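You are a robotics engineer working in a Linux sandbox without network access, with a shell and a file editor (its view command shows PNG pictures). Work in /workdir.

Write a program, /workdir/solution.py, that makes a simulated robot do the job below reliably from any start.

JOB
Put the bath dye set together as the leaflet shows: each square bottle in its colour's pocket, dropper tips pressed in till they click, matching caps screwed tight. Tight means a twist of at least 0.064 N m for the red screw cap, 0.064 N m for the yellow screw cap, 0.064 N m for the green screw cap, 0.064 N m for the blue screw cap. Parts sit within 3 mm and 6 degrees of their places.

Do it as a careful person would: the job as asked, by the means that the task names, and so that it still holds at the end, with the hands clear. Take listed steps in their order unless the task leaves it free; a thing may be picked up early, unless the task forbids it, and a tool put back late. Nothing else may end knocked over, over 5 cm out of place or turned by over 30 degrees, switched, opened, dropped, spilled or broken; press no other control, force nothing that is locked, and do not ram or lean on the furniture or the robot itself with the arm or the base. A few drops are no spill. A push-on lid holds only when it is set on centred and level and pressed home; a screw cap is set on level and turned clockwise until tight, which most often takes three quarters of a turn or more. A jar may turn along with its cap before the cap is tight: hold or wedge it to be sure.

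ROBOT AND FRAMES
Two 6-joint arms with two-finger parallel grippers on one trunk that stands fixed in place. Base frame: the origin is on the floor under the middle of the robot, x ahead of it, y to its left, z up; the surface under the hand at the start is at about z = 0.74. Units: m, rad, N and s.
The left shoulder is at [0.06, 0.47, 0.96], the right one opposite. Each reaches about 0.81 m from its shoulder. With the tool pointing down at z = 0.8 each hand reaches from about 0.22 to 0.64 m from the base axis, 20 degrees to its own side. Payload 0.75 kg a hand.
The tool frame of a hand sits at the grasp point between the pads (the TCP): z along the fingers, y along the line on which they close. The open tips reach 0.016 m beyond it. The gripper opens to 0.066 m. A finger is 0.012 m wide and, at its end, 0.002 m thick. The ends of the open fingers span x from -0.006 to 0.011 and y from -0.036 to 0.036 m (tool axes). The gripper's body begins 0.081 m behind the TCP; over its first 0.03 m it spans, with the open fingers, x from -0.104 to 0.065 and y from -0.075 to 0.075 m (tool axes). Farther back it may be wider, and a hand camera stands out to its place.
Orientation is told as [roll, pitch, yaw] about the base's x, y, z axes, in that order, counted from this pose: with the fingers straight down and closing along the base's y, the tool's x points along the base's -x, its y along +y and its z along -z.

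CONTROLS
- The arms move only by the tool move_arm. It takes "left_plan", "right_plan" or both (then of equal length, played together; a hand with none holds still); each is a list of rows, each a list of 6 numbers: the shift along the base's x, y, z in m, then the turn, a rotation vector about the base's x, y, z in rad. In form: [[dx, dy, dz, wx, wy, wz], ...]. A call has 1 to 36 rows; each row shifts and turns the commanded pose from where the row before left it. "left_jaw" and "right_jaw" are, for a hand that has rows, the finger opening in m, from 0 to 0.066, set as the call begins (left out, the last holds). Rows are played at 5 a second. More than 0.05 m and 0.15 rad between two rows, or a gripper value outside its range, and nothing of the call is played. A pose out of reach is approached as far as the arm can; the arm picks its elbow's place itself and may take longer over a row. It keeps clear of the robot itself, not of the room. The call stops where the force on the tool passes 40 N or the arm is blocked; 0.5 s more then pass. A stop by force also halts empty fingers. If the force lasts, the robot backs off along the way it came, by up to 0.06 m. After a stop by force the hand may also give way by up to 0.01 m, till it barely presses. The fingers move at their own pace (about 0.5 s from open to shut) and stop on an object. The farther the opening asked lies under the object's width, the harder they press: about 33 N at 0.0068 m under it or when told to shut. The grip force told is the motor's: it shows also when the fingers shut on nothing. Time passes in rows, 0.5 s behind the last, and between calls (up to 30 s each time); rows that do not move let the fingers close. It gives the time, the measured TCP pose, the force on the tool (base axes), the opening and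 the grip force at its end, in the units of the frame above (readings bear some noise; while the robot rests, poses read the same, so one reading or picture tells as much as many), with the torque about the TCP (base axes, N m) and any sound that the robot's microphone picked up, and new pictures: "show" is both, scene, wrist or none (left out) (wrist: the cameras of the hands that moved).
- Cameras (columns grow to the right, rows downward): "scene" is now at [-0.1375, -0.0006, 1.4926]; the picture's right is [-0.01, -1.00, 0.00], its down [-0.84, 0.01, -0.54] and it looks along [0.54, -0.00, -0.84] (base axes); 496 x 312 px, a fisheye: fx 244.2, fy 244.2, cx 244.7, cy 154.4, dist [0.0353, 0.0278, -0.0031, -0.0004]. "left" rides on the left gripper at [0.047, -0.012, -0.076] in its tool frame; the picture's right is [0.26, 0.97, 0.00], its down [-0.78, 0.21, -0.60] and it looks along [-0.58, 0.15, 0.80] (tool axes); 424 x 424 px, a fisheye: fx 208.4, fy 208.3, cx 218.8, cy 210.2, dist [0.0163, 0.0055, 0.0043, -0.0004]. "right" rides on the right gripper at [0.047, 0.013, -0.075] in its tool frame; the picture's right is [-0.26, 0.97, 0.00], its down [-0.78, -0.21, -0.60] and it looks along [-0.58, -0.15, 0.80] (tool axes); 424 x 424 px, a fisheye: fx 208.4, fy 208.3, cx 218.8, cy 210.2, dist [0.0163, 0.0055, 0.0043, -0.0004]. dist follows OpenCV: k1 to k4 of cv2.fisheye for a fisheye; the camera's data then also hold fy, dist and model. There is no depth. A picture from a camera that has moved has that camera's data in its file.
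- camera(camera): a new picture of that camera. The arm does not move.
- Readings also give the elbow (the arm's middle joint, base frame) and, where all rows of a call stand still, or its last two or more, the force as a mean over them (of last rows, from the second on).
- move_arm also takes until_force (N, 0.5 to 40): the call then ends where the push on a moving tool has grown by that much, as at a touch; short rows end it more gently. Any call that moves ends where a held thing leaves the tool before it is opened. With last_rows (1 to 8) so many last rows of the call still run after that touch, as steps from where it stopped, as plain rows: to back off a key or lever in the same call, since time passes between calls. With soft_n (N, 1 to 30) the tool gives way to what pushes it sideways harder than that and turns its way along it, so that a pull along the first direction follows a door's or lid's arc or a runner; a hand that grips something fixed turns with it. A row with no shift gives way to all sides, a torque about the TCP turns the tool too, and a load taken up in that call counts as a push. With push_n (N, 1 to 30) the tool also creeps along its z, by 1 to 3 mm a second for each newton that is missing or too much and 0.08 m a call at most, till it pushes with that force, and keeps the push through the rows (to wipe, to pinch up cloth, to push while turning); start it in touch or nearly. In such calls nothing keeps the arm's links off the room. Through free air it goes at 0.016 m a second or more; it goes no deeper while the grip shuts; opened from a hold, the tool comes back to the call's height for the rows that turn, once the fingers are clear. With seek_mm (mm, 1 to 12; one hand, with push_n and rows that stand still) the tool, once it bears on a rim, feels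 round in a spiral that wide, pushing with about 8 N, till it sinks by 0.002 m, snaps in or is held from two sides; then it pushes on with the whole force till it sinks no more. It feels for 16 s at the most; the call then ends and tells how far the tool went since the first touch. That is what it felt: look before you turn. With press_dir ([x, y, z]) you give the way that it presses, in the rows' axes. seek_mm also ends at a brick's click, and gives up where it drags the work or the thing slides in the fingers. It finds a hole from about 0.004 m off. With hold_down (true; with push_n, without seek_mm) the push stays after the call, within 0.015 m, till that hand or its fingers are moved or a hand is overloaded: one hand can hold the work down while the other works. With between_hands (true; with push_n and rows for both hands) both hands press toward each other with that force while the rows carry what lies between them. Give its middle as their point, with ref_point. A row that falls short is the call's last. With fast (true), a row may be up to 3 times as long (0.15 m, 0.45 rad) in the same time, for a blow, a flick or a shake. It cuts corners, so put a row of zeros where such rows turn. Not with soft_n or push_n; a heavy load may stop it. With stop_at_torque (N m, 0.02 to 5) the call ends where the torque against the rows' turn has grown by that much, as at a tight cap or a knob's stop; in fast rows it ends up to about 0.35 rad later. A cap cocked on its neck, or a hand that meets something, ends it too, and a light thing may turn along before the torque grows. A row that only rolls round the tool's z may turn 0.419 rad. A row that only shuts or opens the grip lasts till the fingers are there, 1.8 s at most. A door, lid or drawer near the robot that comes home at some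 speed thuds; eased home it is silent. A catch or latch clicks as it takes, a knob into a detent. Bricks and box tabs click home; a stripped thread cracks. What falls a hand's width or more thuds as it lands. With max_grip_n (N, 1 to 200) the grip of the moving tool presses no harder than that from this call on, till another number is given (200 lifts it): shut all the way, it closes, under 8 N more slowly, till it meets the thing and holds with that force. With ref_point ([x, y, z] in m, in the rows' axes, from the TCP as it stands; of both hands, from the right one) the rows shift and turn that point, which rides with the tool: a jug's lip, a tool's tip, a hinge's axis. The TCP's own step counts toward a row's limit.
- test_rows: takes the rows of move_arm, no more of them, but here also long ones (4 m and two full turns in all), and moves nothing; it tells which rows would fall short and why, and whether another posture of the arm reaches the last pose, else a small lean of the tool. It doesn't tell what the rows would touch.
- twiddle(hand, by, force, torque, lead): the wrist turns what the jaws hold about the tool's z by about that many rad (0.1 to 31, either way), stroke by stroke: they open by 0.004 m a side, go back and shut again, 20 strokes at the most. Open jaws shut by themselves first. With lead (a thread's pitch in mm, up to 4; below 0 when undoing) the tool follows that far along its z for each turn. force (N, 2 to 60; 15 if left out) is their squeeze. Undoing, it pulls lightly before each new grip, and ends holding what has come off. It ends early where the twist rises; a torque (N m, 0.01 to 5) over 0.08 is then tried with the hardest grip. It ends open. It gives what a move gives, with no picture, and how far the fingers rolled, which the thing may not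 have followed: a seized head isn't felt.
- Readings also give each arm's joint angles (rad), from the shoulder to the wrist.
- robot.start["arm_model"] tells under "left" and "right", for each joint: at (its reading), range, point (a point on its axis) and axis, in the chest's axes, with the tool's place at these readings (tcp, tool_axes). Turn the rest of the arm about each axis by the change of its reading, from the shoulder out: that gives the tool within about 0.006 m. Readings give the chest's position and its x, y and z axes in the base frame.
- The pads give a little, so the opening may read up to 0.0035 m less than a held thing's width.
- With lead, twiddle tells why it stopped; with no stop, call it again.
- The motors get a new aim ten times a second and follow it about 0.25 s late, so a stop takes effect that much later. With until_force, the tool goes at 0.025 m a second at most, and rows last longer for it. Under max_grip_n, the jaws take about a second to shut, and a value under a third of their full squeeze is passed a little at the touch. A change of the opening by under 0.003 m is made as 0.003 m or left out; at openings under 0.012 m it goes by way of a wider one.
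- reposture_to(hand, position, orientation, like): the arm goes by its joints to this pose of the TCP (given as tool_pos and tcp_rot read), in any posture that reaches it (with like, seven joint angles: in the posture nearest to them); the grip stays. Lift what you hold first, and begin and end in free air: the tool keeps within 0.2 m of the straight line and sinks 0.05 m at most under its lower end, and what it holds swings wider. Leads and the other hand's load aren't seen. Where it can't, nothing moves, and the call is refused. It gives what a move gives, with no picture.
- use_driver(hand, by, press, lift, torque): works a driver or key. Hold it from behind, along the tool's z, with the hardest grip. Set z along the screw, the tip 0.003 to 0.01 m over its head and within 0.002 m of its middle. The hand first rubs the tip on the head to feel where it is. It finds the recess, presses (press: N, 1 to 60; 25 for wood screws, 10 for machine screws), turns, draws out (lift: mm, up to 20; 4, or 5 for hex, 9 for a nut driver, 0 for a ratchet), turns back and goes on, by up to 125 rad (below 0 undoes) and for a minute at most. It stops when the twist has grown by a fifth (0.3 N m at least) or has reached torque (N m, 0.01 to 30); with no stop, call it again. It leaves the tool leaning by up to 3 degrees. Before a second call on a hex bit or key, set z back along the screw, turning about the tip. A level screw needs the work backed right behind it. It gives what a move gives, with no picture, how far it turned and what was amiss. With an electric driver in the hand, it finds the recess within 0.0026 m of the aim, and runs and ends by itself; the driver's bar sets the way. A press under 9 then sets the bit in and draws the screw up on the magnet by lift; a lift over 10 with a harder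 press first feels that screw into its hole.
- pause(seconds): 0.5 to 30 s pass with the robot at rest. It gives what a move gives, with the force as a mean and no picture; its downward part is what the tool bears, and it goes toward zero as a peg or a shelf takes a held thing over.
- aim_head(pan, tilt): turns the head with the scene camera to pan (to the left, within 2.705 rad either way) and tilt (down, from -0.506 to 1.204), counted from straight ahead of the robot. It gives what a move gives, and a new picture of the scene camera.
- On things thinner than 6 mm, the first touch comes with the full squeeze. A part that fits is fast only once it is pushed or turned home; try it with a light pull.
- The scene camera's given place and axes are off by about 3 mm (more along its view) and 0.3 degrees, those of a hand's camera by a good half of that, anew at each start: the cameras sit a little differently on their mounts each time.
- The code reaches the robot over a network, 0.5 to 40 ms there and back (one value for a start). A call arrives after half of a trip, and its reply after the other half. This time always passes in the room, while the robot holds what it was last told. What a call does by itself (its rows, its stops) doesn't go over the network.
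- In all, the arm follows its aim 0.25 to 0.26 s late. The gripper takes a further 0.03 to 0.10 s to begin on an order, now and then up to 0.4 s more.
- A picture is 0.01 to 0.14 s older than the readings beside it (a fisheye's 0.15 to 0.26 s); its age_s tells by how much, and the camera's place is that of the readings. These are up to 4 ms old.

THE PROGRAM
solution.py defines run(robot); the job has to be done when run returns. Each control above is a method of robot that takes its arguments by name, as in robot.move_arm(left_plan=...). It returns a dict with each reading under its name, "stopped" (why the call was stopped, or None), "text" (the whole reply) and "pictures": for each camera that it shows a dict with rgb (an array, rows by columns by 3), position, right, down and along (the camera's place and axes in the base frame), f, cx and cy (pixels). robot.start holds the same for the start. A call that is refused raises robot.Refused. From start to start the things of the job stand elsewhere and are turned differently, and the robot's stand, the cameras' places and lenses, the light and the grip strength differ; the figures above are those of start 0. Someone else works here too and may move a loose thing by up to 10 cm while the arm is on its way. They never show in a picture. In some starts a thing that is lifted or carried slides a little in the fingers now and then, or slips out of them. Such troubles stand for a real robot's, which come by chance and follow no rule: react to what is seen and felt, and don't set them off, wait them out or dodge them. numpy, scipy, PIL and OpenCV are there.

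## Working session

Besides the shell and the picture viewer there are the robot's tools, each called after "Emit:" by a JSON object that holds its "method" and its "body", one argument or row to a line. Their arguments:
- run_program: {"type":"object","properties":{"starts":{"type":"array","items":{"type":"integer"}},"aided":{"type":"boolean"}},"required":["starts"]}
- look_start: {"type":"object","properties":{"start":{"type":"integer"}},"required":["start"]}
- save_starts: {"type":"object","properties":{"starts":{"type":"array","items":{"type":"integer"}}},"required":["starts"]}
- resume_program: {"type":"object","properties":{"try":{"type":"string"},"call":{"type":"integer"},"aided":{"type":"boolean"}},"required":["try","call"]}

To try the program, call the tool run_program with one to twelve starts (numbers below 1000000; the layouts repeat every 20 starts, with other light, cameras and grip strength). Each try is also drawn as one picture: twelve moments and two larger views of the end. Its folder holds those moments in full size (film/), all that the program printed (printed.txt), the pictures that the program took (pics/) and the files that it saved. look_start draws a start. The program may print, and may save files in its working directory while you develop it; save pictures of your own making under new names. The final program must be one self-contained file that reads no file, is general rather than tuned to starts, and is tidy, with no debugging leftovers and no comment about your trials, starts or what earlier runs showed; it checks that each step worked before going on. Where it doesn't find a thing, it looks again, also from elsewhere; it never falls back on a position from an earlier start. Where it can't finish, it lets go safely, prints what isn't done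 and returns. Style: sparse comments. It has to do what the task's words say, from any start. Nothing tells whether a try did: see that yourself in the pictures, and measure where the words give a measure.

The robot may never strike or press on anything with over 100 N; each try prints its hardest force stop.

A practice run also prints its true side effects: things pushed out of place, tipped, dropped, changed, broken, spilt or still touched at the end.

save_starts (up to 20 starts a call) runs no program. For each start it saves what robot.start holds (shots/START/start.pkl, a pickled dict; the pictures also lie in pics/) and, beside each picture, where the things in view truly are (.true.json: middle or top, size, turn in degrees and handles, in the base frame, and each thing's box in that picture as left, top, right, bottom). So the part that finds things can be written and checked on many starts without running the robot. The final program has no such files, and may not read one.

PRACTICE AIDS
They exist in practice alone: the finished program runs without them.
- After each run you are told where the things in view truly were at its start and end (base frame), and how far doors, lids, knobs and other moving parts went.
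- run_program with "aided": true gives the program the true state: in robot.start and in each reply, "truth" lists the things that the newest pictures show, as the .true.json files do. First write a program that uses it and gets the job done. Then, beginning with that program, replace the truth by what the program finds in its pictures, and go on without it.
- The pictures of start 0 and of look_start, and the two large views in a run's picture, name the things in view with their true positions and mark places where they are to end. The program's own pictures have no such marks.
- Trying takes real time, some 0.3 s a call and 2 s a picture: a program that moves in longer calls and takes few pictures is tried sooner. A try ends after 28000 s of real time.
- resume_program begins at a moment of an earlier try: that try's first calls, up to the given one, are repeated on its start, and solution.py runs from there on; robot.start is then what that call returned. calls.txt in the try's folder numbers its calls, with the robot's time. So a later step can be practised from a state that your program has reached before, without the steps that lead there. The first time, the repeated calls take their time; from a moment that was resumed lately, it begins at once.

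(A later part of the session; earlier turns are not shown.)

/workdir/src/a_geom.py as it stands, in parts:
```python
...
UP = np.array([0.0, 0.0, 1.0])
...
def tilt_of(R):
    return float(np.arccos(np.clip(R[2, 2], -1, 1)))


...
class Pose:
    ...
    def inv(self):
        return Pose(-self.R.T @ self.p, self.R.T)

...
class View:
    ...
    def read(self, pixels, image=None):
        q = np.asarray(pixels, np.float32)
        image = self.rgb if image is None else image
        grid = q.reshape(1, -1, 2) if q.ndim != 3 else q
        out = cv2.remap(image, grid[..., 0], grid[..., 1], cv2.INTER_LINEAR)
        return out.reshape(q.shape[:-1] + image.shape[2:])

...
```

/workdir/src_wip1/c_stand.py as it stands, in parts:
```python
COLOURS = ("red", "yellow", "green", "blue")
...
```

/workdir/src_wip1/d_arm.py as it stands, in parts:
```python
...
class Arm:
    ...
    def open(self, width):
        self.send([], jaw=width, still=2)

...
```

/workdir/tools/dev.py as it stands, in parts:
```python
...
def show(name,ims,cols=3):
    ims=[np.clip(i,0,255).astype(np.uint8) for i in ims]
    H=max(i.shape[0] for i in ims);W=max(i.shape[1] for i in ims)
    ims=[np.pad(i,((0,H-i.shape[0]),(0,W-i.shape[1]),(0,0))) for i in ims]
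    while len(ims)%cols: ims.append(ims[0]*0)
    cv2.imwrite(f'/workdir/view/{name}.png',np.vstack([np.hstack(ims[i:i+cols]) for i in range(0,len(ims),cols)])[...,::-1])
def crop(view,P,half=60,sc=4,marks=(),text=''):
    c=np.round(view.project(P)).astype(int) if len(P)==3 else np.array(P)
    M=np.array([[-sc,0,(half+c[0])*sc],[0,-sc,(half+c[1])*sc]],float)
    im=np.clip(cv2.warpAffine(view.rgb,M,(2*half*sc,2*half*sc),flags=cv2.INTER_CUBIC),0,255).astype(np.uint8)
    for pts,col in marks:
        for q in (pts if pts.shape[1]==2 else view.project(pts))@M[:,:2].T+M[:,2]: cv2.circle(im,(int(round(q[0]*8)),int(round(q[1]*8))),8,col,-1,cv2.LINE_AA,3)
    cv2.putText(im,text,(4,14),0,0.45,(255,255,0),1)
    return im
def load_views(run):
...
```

```bash
cd /workdir; grep -v -E "step foot|start foot" runs/039_start115/printed.txt | cut -c1-260 | grep -v "fit fit_part.*moved" | head -90
```

```text
[354 0.0] SNAP blue bottle
[357 430.1]       scan bottle blue 0.18 0.0 [(0.37, [312.0, 62.0])]
[357 430.1]       scan bottle blue 0.18 1.57 [(0.84, [296.0, 19.0]), (0.34, [321.0, 16.0])]
[357 430.1]    noted [('blue bottle', [296.0, 19.0], 1.57)]
[359 438.3]    not admitted [272.6  -40.91 795.41] yaw -60.0 tilt 134
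[360 438.3]    not admitted [269.95 -42.95 795.41] yaw -45.0 tilt 134
[361 438.3]    not admitted [267.91 -45.6  795.41] yaw -30.0 tilt 134
[362 438.3]    not admitted [266.63 -48.69 795.41] yaw -15.0 tilt 134
[363 438.3]    not admitted [266.2  -52.   795.41] yaw -0.0 tilt 134
[364 438.3]    not admitted [266.63 -55.31 795.41] yaw 15.0 tilt 134
[365 438.3]    not admitted [267.91 -58.4  795.41] yaw 30.0 tilt 134
[366 438.3]    not admitted [269.95 -61.05 795.41] yaw 45.0 tilt 134
[371 438.3]    not admitted [275.34 -65.67 794.58] yaw 75.0 tilt 126
[395 438.3] == pick right blue bottle [296.45  19.47 762.35] yaw 68.8 tilt 90 grip [312.86  61.78 781.07] z [ 0.13  0.35 -0.93] x [-0.34 -0.86 -0.37] q [ 1.14  0.82  1.3   0.02  0.64 -0.12] righting [9, 9]
[399 466.5]       scan bottle blue 0.018 1.57 [(0.92, [288.0, 21.0])]
[399 466.5]       scan bottle blue 0.02 1.57 [(0.92, [288.0, 21.0])]
[399 466.5]       in tool [111.65   9.22  49.07] blue stock bottle [0.302, 0.057, 0.757] y159 t90
[400 468.6]    settled right p [306.81  65.18 813.67] err [1.57 1.6  0.34] [ 0.05 -0.15 -0.09] F [4.1, 8.3, -2.0] Mz -0.01 gap 48.1 g 0.0
[402 469.6]       scan bottle blue 0.005 1.57 [(0.76, [287.0, 20.0])]
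[402 469.6]       in tool [62.75  1.45 29.98] 
[407 474.1]    lowered left 0.8 right p [304.44  64.42 781.57] err [-0.09  0.72  0.82] [ 0.28 -0.03  0.06] F [0.0, 1.4, 2.3] Mz -0.03 gap 48.1 g 0.0
[408 475.6]    shut right p [304.1   63.53 781.17] F [-1.5, -4.1, 2.3] Mz -0.03 gap 33.2 g 33.0
[409 477.2] == put_down right blue bottle [287.41  21.61 762.17] yaw 67.9 tilt 90
[409 477.2]    resting place 0.0 None
[410 477.2]    not admitted [265.96  -0.   775.15] yaw 0.0 tilt 144
[411 477.2]    not admitted [261.45  -0.   772.41] yaw -180.0 tilt 153
[415 477.2]    not admitted [266.34  -2.86 775.15] yaw 15.0 tilt 144
[416 477.2]    not admitted [261.98  -4.03 772.41] yaw -165.0 tilt 153
[419 477.2]    resting place 1.57 ('[320.71   9.84 757.  ] yaw -165.0 tilt 90', array([ 1.06,  1.02,  0.92,  0.23,  1.48, -2.42]))
[423 493.7]    v3 fit sight_load 62/178 at [321.59   8.75 791.99] moved [-0.6  -0.26 -0.09] [ 0.02 -0.03  0.02]
[423 493.7]    v3 fit sight_load 64/183 at [324.44   9.4  791.68] moved [ 2.25  0.4  -0.4 ] [ 0.07 -0.27  0.07]
[423 493.7]       held [49.99  0.    0.69] [  0.   111.73  -0.  ] | blue stock bottle [0.282, -0.002, 0.788] y-74 t89
[431 500.3]    lowered left 11.8 right p [276.32  -1.07 779.82] err [ 0.21  1.04 11.63] [ 0.13 -0.15  0.07] F [4.5, 5.1, 14.0] Mz 0.12 gap 33.2 g 32.7
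[433 502.5]    open right p [277.24   0.89 780.81] F [0.6, 0.6, -0.6] Mz -0.04 gap 48.1 g 0.0
[434 504.1]    put down [320.95  10.97 757.  ] yaw -165.0 tilt 90
[434 504.1] SNAP blue bottle
[437 514.7]    not admitted [272.6  -40.91 795.41] yaw -60.0 tilt 134
[438 514.7]    not admitted [269.95 -42.95 795.41] yaw -45.0 tilt 134
[439 514.7]    not admitted [267.91 -45.6  795.41] yaw -30.0 tilt 134
[440 514.7]    not admitted [266.63 -48.69 795.41] yaw -15.0 tilt 134
[441 514.7]    not admitted [266.2  -52.   795.41] yaw -0.0 tilt 134
[442 514.7]    not admitted [266.63 -55.31 795.41] yaw 15.0 tilt 134
[443 514.7]    not admitted [267.91 -58.4  795.41] yaw 30.0 tilt 134
[444 514.7]    not admitted [269.95 -61.05 795.41] yaw 45.0 tilt 134
[449 514.7]    not admitted [275.34 -65.67 794.58] yaw 75.0 tilt 126
[473 514.7]    not admitted [270.58  -1.72 775.15] yaw 15.0 tilt 144
[474 514.7]    not admitted [266.22  -2.89 772.41] yaw -165.0 tilt 153
[475 514.7]    not admitted [270.58  -1.72 775.15] yaw 15.0 tilt 144
[476 514.7]    not admitted [266.22  -2.89 772.41] yaw -165.0 tilt 153
[477 514.7] == pick right blue bottle [320.95  10.97 757.  ] yaw -165.0 tilt 90 grip [272.1   -2.11 774.56] z [ 0.12  0.03 -0.99] x [0.96 0.26 0.12] q [ 1.2   0.76  1.39 -0.16  0.91 -2.15] righting [9, 9]
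[483 557.9]       scan bottle blue 0.018 1.57 [(0.84, [319.0, 14.0])]
[483 557.9]       scan bottle blue 0.02 1.57 [(0.84, [319.0, 14.0])]
[483 557.9]       in tool [86.01 -4.1  74.36] blue stock bottle [0.282, 0.002, 0.757] y-74 t90
[484 559.9]    settled right p [268.63   0.35 808.1 ] err [-1.95 -0.88 -0.61] [-0.17 -0.01  0.22] F [-3.1, -6.3, 0.3] Mz 0.0 gap 48.1 g 0.0
[486 560.9]       scan bottle blue 0.005 1.57 [(0.87, [322.0, 13.0])]
[486 560.9]       in tool [47.14  0.88 54.81] 
[491 565.7]    lowered left 0.8 right p [272.42   2.08 777.46] err [0.47 1.32 0.81] [ 0.7   0.13 -0.03] F [-0.9, 0.3, 2.2] Mz 0.05 gap 48.1 g 0.0
[492 567.2]    shut right p [271.89   1.6  777.27] F [-0.8, -2.7, 3.6] Mz 0.0 gap 33.2 g 33.3
[493 568.7] == put_down right blue bottle [320.37  15.35 759.1 ] yaw -163.2 tilt 90
[493 568.7]    resting place 0.0 None
[494 568.7]    not admitted [265.96  -0.   775.15] yaw 0.0 tilt 144
[495 568.7]    not admitted [261.45  -0.   772.41] yaw -180.0 tilt 153
[498 568.7]    resting place 1.57 ('[322.   0. 757.] yaw -180.0 tilt 90', array([ 1.21,  0.78,  1.35, -0.17,  0.96, -1.87]))
[502 583.0]    v6 fit sight_load 68/200 at [323.45  -1.04 791.8 ] moved [-0.02  0.12 -0.15] [-0.   -0.07 -0.03]
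[502 583.0]    v6 fit sight_load 55/197 at [324.55  -1.06 791.98] moved [1.08 0.11 0.03] [-0.    0.01 -0.03]
[502 583.0]       held [47.15  0.   24.24] [-0.   83.08  0.  ] | blue stock bottle [0.284, -0.003, 0.79] y-91 t90
[508 588.1]    lowered left 10.4 right p [272.37   0.44 777.66] err [ 0.09  0.44 10.24] [-0.03 -0.21 -0.05] F [-1.7, -3.1, 4.2] Mz -0.05 gap 33.2 g 33.1
[510 590.2]    open right p [272.18   1.97 779.67] F [0.0, -0.6, -0.4] Mz -0.04 gap 48.1 g 0.0
[511 591.7]    put down [322.16   0.39 757.  ] yaw -180.0 tilt 90
[511 591.7] SNAP blue bottle
[514 600.7]    not admitted [262.63  63.31 795.41] yaw -15.0 tilt 134
[515 600.7]    not admitted [262.2   60.   795.41] yaw -0.0 tilt 134
[516 600.7]    not admitted [262.63  56.69 795.41] yaw 15.0 tilt 134
[517 600.7]    not admitted [263.91  53.6  795.41] yaw 30.0 tilt 134
[518 600.7]    not admitted [265.95  50.95 795.41] yaw 45.0 tilt 134
[521 600.7]    not admitted [264.04  62.94 796.02] yaw -15.0 tilt 143
[522 600.7]    not admitted [263.65  60.   796.02] yaw -0.0 tilt 143
[523 600.7]    not admitted [264.04  57.06 796.02] yaw 15.0 tilt 143
[524 600.7]    not admitted [265.17  54.33 796.02] yaw 30.0 tilt 143
[525 600.7]    not admitted [266.98  51.98 796.02] yaw 45.0 tilt 143
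[527 600.7]    not admitted [258.81  64.34 791.9 ] yaw 165.0 tilt 143
[528 600.7]    not admitted [258.24  60.   791.9 ] yaw 180.0 tilt 143
[529 600.7]    not admitted [258.81  55.66 791.9 ] yaw -165.0 tilt 143
[530 600.7]    not admitted [260.49  51.62 791.9 ] yaw -150.0 tilt 143
[531 600.7]    not admitted [263.15  48.15 791.9 ] yaw -135.0 tilt 143
[535 600.7]    not admitted [265.02  62.67 796.3 ] yaw -15.0 tilt 148
[536 600.7]    not admitted [264.67  60.   796.3 ] yaw -0.0 tilt 148
[537 600.7]    not admitted [265.02  57.33 796.3 ] yaw 15.0 tilt 148
[538 600.7]    not admitted [266.06  54.84 796.3 ] yaw 30.0 tilt 148
[540 600.7]    not admitted [259.42  64.17 792.75] yaw 165.0 tilt 148
```

View /workdir/runs/039_start115/film.png

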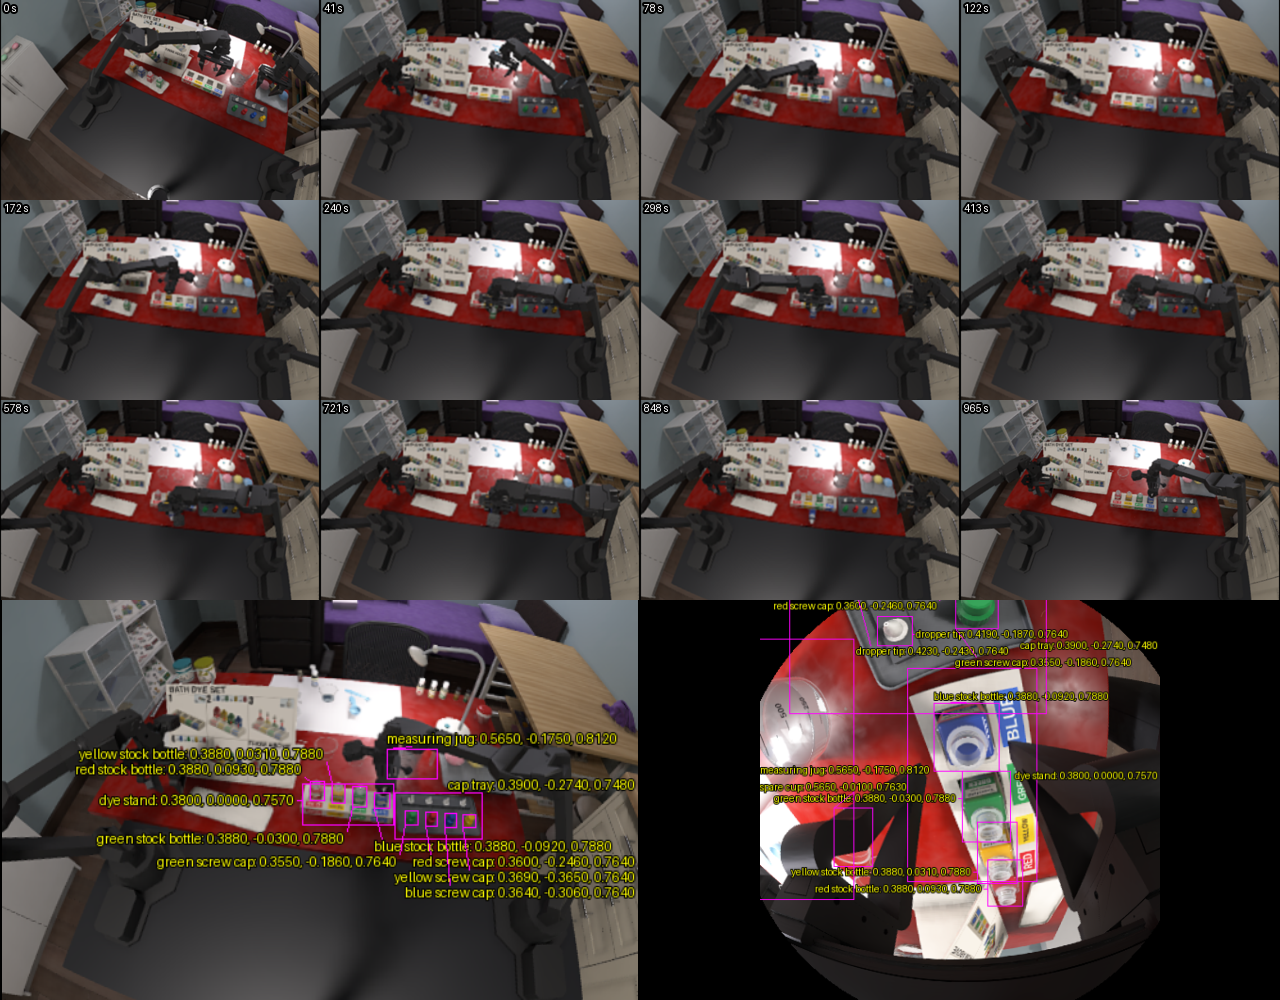

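```bash
cd /workdir; cat > tools/lg.sh <<'EOF'
#!/bin/bash
grep -v -E "step foot|start foot|not admitted|fit fit_part|settled|   open |fit sight_stand|      bear|match |fit find_stand" /workdir/runs/$1*/printed.txt | cut -c1-${2:-250}
EOF
chmod +x tools/lg.sh; tools/lg.sh 039 | sed -n '38,100p'
```

```text
[511 591.7] SNAP blue bottle
[568 600.7] == pick right blue bottle [322.16   0.39 757.  ] yaw -180.0 tilt 90 grip [271.59   0.39 774.56] z [ 0.12  0.   -0.99] x [ 0.99 -0.    0.12] q [ 1.21  0.79  1.35 -0.17  0.96 -1.87] righting [9, 9]
[574 639.0]       scan bottle blue 0.018 1.57 [(0.81, [322.0, 2.0])]
[574 639.0]       scan bottle blue 0.02 1.57 [(0.81, [322.0, 2.0])]
[574 639.0]       in tool [84.63  1.36 74.82] blue stock bottle [0.282, 0.0, 0.757] y-91 t90
[577 641.8]       scan bottle blue 0.005 1.57 [(0.81, [323.0, 1.0])]
[577 641.8]       in tool [44.09 -1.15 54.02] 
[582 646.4]    lowered left -1.4 right p [271.6    0.67 774.95] err [-0.08 -0.66 -1.42] [-0.46  0.64  0.01] F [-1.4, -3.7, 1.1] Mz -0.06 gap 48.1 g 0.0
[583 647.9]    shut right p [271.72   1.07 774.85] F [-2.8, -5.2, 1.9] Mz 0.0 gap 33.4 g 33.1
[584 649.4] == put_down right blue bottle [322.2   -0.87 758.81] yaw 177.5 tilt 90
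[584 649.4]    resting place 0.0 None
[589 649.4]    resting place 1.57 ('[322.   0. 757.] yaw -180.0 tilt 90', array([ 1.21,  0.79,  1.35, -0.17,  0.96, -1.87]))
[593 663.3]    v9 fit sight_load 55/196 at [321.2   -0.66 791.45] moved [ 0.19 -0.17 -0.24] [-0.01  0.    0.04]
[593 663.3]    v9 fit sight_load 51/195 at [321.76  -0.58 791.65] moved [ 0.75 -0.1  -0.04] [-0.    0.08  0.03]
[593 663.3]       held [48.56  0.   21.56] [-0.   83.08  0.  ] | blue stock bottle [0.281, -0.002, 0.789] y-88 t91
[601 669.9]    lowered left 10.4 right p [271.84   1.18 775.01] err [ 0.63  1.18 10.42] [ 0.48  0.07 -0.11] F [0.2, -1.0, 7.8] Mz -0.05 gap 33.2 g 33.2
[604 673.6]    put down [322.61   1.21 757.  ] yaw -180.0 tilt 90
[604 673.6] SNAP blue bottle
[661 682.6] == pick right blue bottle [322.61   1.21 757.  ] yaw -180.0 tilt 90 grip [272.04   1.21 774.56] z [ 0.12  0.   -0.99] x [ 0.99 -0.    0.12] q [ 1.21  0.79  1.34 -0.17  0.97 -1.87] righting [9, 9]
[667 724.2]       scan bottle blue 0.018 1.57 [(0.81, [323.0, 1.0])]
[667 724.2]       scan bottle blue 0.02 1.57 [(0.81, [323.0, 1.0])]
[667 724.2]       in tool [85.12 -1.46 74.43] blue stock bottle [0.283, 0.0, 0.757] y-88 t90
[670 727.3]       scan bottle blue 0.005 1.57 [(0.79, [324.0, 1.0])]
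[670 727.3]       in tool [45.86  0.89 54.34] 
[675 731.8]    lowered left -2.2 right p [271.92  -1.17 774.42] err [-0.61 -1.55 -2.23] [-0.53  0.41  0.03] F [-2.0, -6.5, 1.9] Mz 0.0 gap 48.3 g 0.1
[676 733.4]    shut right p [272.02  -0.97 774.43] F [-0.4, -0.5, 4.2] Mz -0.07 gap 33.4 g 33.2
[677 734.9] == put_down right blue bottle [323.09   0.51 759.1 ] yaw -179.8 tilt 90
[677 734.9]    resting place 0.0 None
[682 734.9]    resting place 1.57 ('[322.   0. 757.] yaw -180.0 tilt 90', array([ 1.21,  0.79,  1.35, -0.17,  0.96, -1.87]))
[686 749.4]    v12 fit sight_load 57/197 at [322.87  -0.21 791.33] moved [ 0.1  -0.08 -0.15] [-0.01  0.08  0.02]
[686 749.4]    v12 fit sight_load 49/193 at [324.33  -0.54 791.26] moved [ 1.56 -0.41 -0.23] [-0.   -0.18  0.1 ]
[686 749.4]       held [49.13  0.   20.97] [-0.   83.08  0.  ] | blue stock bottle [0.283, -0.002, 0.789] y-88 t91
[693 755.3]    lowered left 10.6 right p [270.7    0.91 774.71] err [-0.01  0.91 10.77] [-0.03  0.19  0.06] F [-2.2, -4.5, 8.7] Mz -0.08 gap 33.4 g 32.7
[696 759.2]    put down [321.94   0.95 757.  ] yaw -180.0 tilt 90
[696 759.2] SNAP blue bottle
[753 768.1] == pick right blue bottle [321.94   0.95 757.  ] yaw -180.0 tilt 90 grip [271.37   0.95 774.56] z [ 0.12  0.   -0.99] x [ 0.99 -0.    0.12] q [ 1.21  0.79  1.35 -0.17  0.96 -1.87] righting [9, 9]
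[759 806.5]       scan bottle blue 0.018 1.57 [(0.77, [322.0, 3.0])]
[759 806.5]       scan bottle blue 0.02 1.57 [(0.77, [322.0, 3.0])]
[759 806.5]       in tool [86.27 -1.23 78.3 ] blue stock bottle [0.282, 0.0, 0.757] y-88 t90
[762 809.4]       scan bottle blue 0.005 1.57 [(0.72, [321.0, 0.0])]
[762 809.4]       scan bottle blue 0.14 0.0 [(0.3, [283.0, -2.0])]
[762 809.4]       scan bottle blue 0.14 1.57 [(0.67, [323.0, 1.0])]
[762 809.4]    noted []
Trying again: the blue bottle is not as it was.
[765 818.2] SNAP blue bottle
[770 831.5]       scan bottle blue 0.18 0.0 [(0.47, [292.0, -1.0])]
[770 831.5]       scan bottle blue 0.18 1.57 [(0.88, [328.0, 1.0])]
[770 831.5]    noted [('blue bottle', [329.0, 1.0], 1.57)]
[810 840.0] == pick left blue bottle [329.1    0.61 759.97] yaw -179.4 tilt 90 grip [280.04   0.07 778.06] z [ 0.58  0.01 -0.81] x [-0.81 -0.01 -0.58] q [ 1.33  0.77  1.5  -0.73  0.94  1.82] righting [9, 9]
[816 876.7]       scan bottle blue 0.018 1.57 [(0.47, [334.0, 0.0])]
[816 876.7]       scan bottle blue 0.02 1.57 [(0.47, [334.0, 0.0])]
[816 876.7]       in tool [45.17  1.93 90.09] blue stock bottle [0.282, 0.0, 0.757] y-88 t90
[819 879.6]       scan bottle blue 0.005 1.57 [(0.56, [328.0, -1.0])]
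[819 879.6]       in tool [-9.45 -0.52 71.15] 
[823 883.7]    lowered left -0.1 left p [284.93   1.09 773.18] err [ 0.07  0.92 -0.09] [-0.27 -0.33  0.57] F [-1.1, 1.5, 1.7] Mz 0.13 gap 48.1 g 0.0
[824 885.2]    shut left p [285.29   0.29 773.09] F [-0.8, 2.4, 5.3] Mz 0.09 gap 33.2 g 33.2
[825 887.0] == put_down left blue bottle [333.89   1.24 755.12] yaw -178.8 tilt 90
[827 887.0]    resting place 0.0 ('[284.   0. 740.] yaw -90.0', array([0.89, 0.62, 2.03, 2.17, 0.64, 0.47]))
[831 904.9]    v18 fit sight_load 100/224 at [285.83  -1.94 775.92] moved [ 0.24 -0.29 -0.08] [0.04 0.03 0.03]
[831 904.9]    v18 fit sight_load 98/227 at [284.8   -1.31 781.85] moved [-0.79  0.33  5.86] [-0.17 -0.21  0.02]
[831 904.9]       held [-29.08   0.    43.31] [-82.32   0.   160.07] | blue stock bottle [0.281, -0.001, 0.824] y1 t1
[839 911.7]    lowered left 0.9 left p [283.31  18.75 781.37] err [-0.69  0.44  0.52] [-1.2  -0.49  0.11] F [-1.8, 2.6, 4.3] Mz 0.01 gap 33.2 g 32.5
[842 915.5]    put down [283.76  -0.58 740.  ] yaw -90.0
```

```bash
cd /workdir; grep -E "not admitted|resting|pick|put_down" runs/039_start115/printed.txt | awk '{n=substr($1,2)+0} n>=548 && n<=590' | cut -c1-200; grep -n "test_rows" runs/039_start115/calls.txt | sed -n '1,3p' | cut -c1-400; awk '$1>=584 && $1<=590' runs/039_start115/calls.txt | cut -c1-600 | head
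```

```text
[564 600.7]    not admitted [270.12   0.39 775.15] yaw 0.0 tilt 144
[565 600.7]    not admitted [265.6    0.39 772.41] yaw -180.0 tilt 153
[566 600.7]    not admitted [270.12   0.39 775.15] yaw 0.0 tilt 144
[567 600.7]    not admitted [265.6    0.39 772.41] yaw -180.0 tilt 153
[568 600.7] == pick right blue bottle [322.16   0.39 757.  ] yaw -180.0 tilt 90 grip [271.59   0.39 774.56] z [ 0.12  0.   -0.99] x [ 0.99 -0.    0.12] q [ 1.21  0.79  1.35 -0.17  0.96 -1.87] righting
[584 649.4] == put_down right blue bottle [322.2   -0.87 758.81] yaw 177.5 tilt 90
[584 649.4]    resting place 0.0 None
[585 649.4]    not admitted [265.96  -0.   775.15] yaw 0.0 tilt 144
[586 649.4]    not admitted [261.45  -0.   772.41] yaw -180.0 tilt 153
[589 649.4]    resting place 1.57 ('[322.   0. 757.] yaw -180.0 tilt 90', array([ 1.21,  0.79,  1.35, -0.17,  0.96, -1.87]))
156:156 204.0 s test_rows
173:173 223.9 s test_rows
239:239 291.8 s test_rows
584 649.4 s move_arm
585 658.5 s test_rows
586 658.6 s test_rows
587 658.7 s test_rows
588 658.8 s test_rows
589 658.9 s test_rows
590 660.6 s move_arm
```

```bash
cd /workdir; grep -E "fit fit_part|in tool|Trying" runs/039_start115/printed.txt | cut -c1-170 | head -50; cat > tools/k71.py <<'EOF'
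exec(open('/workdir/tools/k30.py').read())
import sys
V,_=load_views(sys.argv[1]); ims=[]
for i in map(int,sys.argv[3:]):
    v=V[i]; fits=[f for f in v.__dict__.get('fits',[]) if 'stand' not in f[0] and 'mount' not in f[0]]
    name=fits[0][0] if fits else sys.argv[2]; col=next(c for c in COLOURS if c in name)
    part=(Tip if 'tip' in name else Cap if 'cap' in name else Bottle)(col)
    if fits:
        pose=Pose(fits[0][1],fits[0][2]); e=(part.side_edges if tilt_of(pose.R)>1 else part.edges)(pose.inv()(v.cam.p))
        ims.append(crop(v,pose((part.bottom+part.top)/2*UP),75 if part.sort=='bottle' else 37,3 if part.sort=='bottle' else 6,[(pose(e.point),(0,255,0))],f'{i} {v.tag}'))
    else: ims.append(v.rgb[::-1,::-1])
show('f',ims,3)
EOF
python3 tools/k71.py 039 "blue bottle" 1 2 3 13 14 16 17 18 19
```

```text
[357 430.1]    v0 fit fit_part 77/109 at [296.45  19.47 762.35] moved [0.5  0.08 1.35] [ 0.16 -0.05  1.31]
[399 466.5]    v1 fit fit_part 66/97 at [288.08  21.5  762.75] moved [0.15 0.17 0.4 ] [-0.04 -0.07  0.31]
[399 466.5]    v1 fit fit_part 66/97 at [288.08  21.5  762.75] moved [0.15 0.17 0.4 ] [-0.04 -0.07  0.31]
[399 466.5]       in tool [111.65   9.22  49.07] blue stock bottle [0.302, 0.057, 0.757] y159 t90
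[402 469.6]    v2 fit fit_part 37/114 at [287.41  21.61 762.17] moved [-0.67  0.11 -0.58] [-0.02 -0.09  0.05]
[402 469.6]       in tool [62.75  1.45 29.98] 
[483 557.9]    v4 fit fit_part 74/124 at [319.03  15.72 759.15] moved [-0.32  1.55  2.15] [-0.11  0.02  1.64]
[483 557.9]    v4 fit fit_part 74/124 at [319.03  15.72 759.15] moved [-0.32  1.55  2.15] [-0.11  0.02  1.64]
[483 557.9]       in tool [86.01 -4.1  74.36] blue stock bottle [0.282, 0.002, 0.757] y-74 t90
[486 560.9]    v5 fit fit_part 61/123 at [320.37  15.35 759.1 ] moved [ 1.33 -0.36 -0.06] [-0.05  0.1   0.13]
[486 560.9]       in tool [47.14  0.88 54.81] 
[574 639.0]    v7 fit fit_part 67/123 at [321.15  -0.36 758.8 ] moved [-1.01 -2.35  1.8 ] [ 0.11  0.04 -2.58]
[574 639.0]    v7 fit fit_part 67/123 at [321.15  -0.36 758.8 ] moved [-1.01 -2.35  1.8 ] [ 0.11  0.04 -2.58]
[574 639.0]       in tool [84.63  1.36 74.82] blue stock bottle [0.282, 0.0, 0.757] y-91 t90
[577 641.8]    v8 fit fit_part 59/123 at [322.2   -0.87 758.81] moved [ 1.05 -0.52  0.01] [0.09 0.21 0.08]
[577 641.8]       in tool [44.09 -1.15 54.02] 
[667 724.2]    v10 fit fit_part 67/123 at [322.2    0.73 758.81] moved [-0.41 -0.48  1.81] [0.09 0.   0.05]
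[667 724.2]    v10 fit fit_part 67/123 at [322.2    0.73 758.81] moved [-0.41 -0.48  1.81] [0.09 0.   0.05]
[667 724.2]       in tool [85.12 -1.46 74.43] blue stock bottle [0.283, 0.0, 0.757] y-88 t90
[670 727.3]    v11 fit fit_part 66/123 at [323.09   0.51 759.1 ] moved [ 0.9  -0.22  0.29] [0.1 0.2 0.1]
[670 727.3]       in tool [45.86  0.89 54.34] 
[759 806.5]    v13 fit fit_part 39/123 at [322.49   1.28 755.49] moved [ 0.55 -1.27 -1.51] [ 0.03  0.01 -0.36]
[759 806.5]    v13 fit fit_part 39/123 at [322.49   1.28 755.49] moved [ 0.55 -1.27 -1.51] [ 0.03  0.01 -0.36]
[759 806.5]       in tool [86.27 -1.23 78.3 ] blue stock bottle [0.282, 0.0, 0.757] y-88 t90
[762 809.4]    v14 fit fit_part 36/123 at [322.48   0.36 755.54] moved [-0.01 -0.92  0.05] [0.11 0.06 0.27]
[762 809.4]    v14 fit fit_part 64/123 at [324.36   1.35 763.44] moved [1.1  0.07 2.44] [0.06 0.23 1.28]
Trying again: the blue bottle is not as it was.
[770 831.5]    v15 fit fit_part 85/124 at [329.1    0.61 759.97] moved [ 0.76 -0.67 -1.03] [ 0.09 -0.07  0.61]
[816 876.7]    v16 fit fit_part 37/83 at [333.83   2.35 758.69] moved [ 0.08  2.13 -1.28] [0.   0.04 1.37]
[816 876.7]    v16 fit fit_part 37/83 at [333.83   2.35 758.69] moved [ 0.08  2.13 -1.28] [0.   0.04 1.37]
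[816 876.7]       in tool [45.17  1.93 90.09] blue stock bottle [0.282, 0.0, 0.757] y-88 t90
[819 879.6]    v17 fit fit_part 54/118 at [333.89   1.24 755.12] moved [ 0.06 -1.1  -3.57] [-0.12 -0.52 -0.13]
[819 879.6]       in tool [-9.45 -0.52 71.15] 
[849 930.1]    v19 fit fit_part 187/303 at [280.68   2.78 740.8 ] moved [0.76 0.28 0.8 ] [ 0.39 -0.14  0.89]
[849 930.1]       in tool [ 50.77   2.74 120.75] blue stock bottle [0.279, 0.001, 0.778] y1 t0
[852 933.1]    v20 fit fit_part 189/262 at [280.64   3.34 740.46] moved [-0.04  0.56 -0.34] [ 0.03 -0.   -0.08]
[852 933.1]       in tool [  4.5    1.35 100.21] 
```

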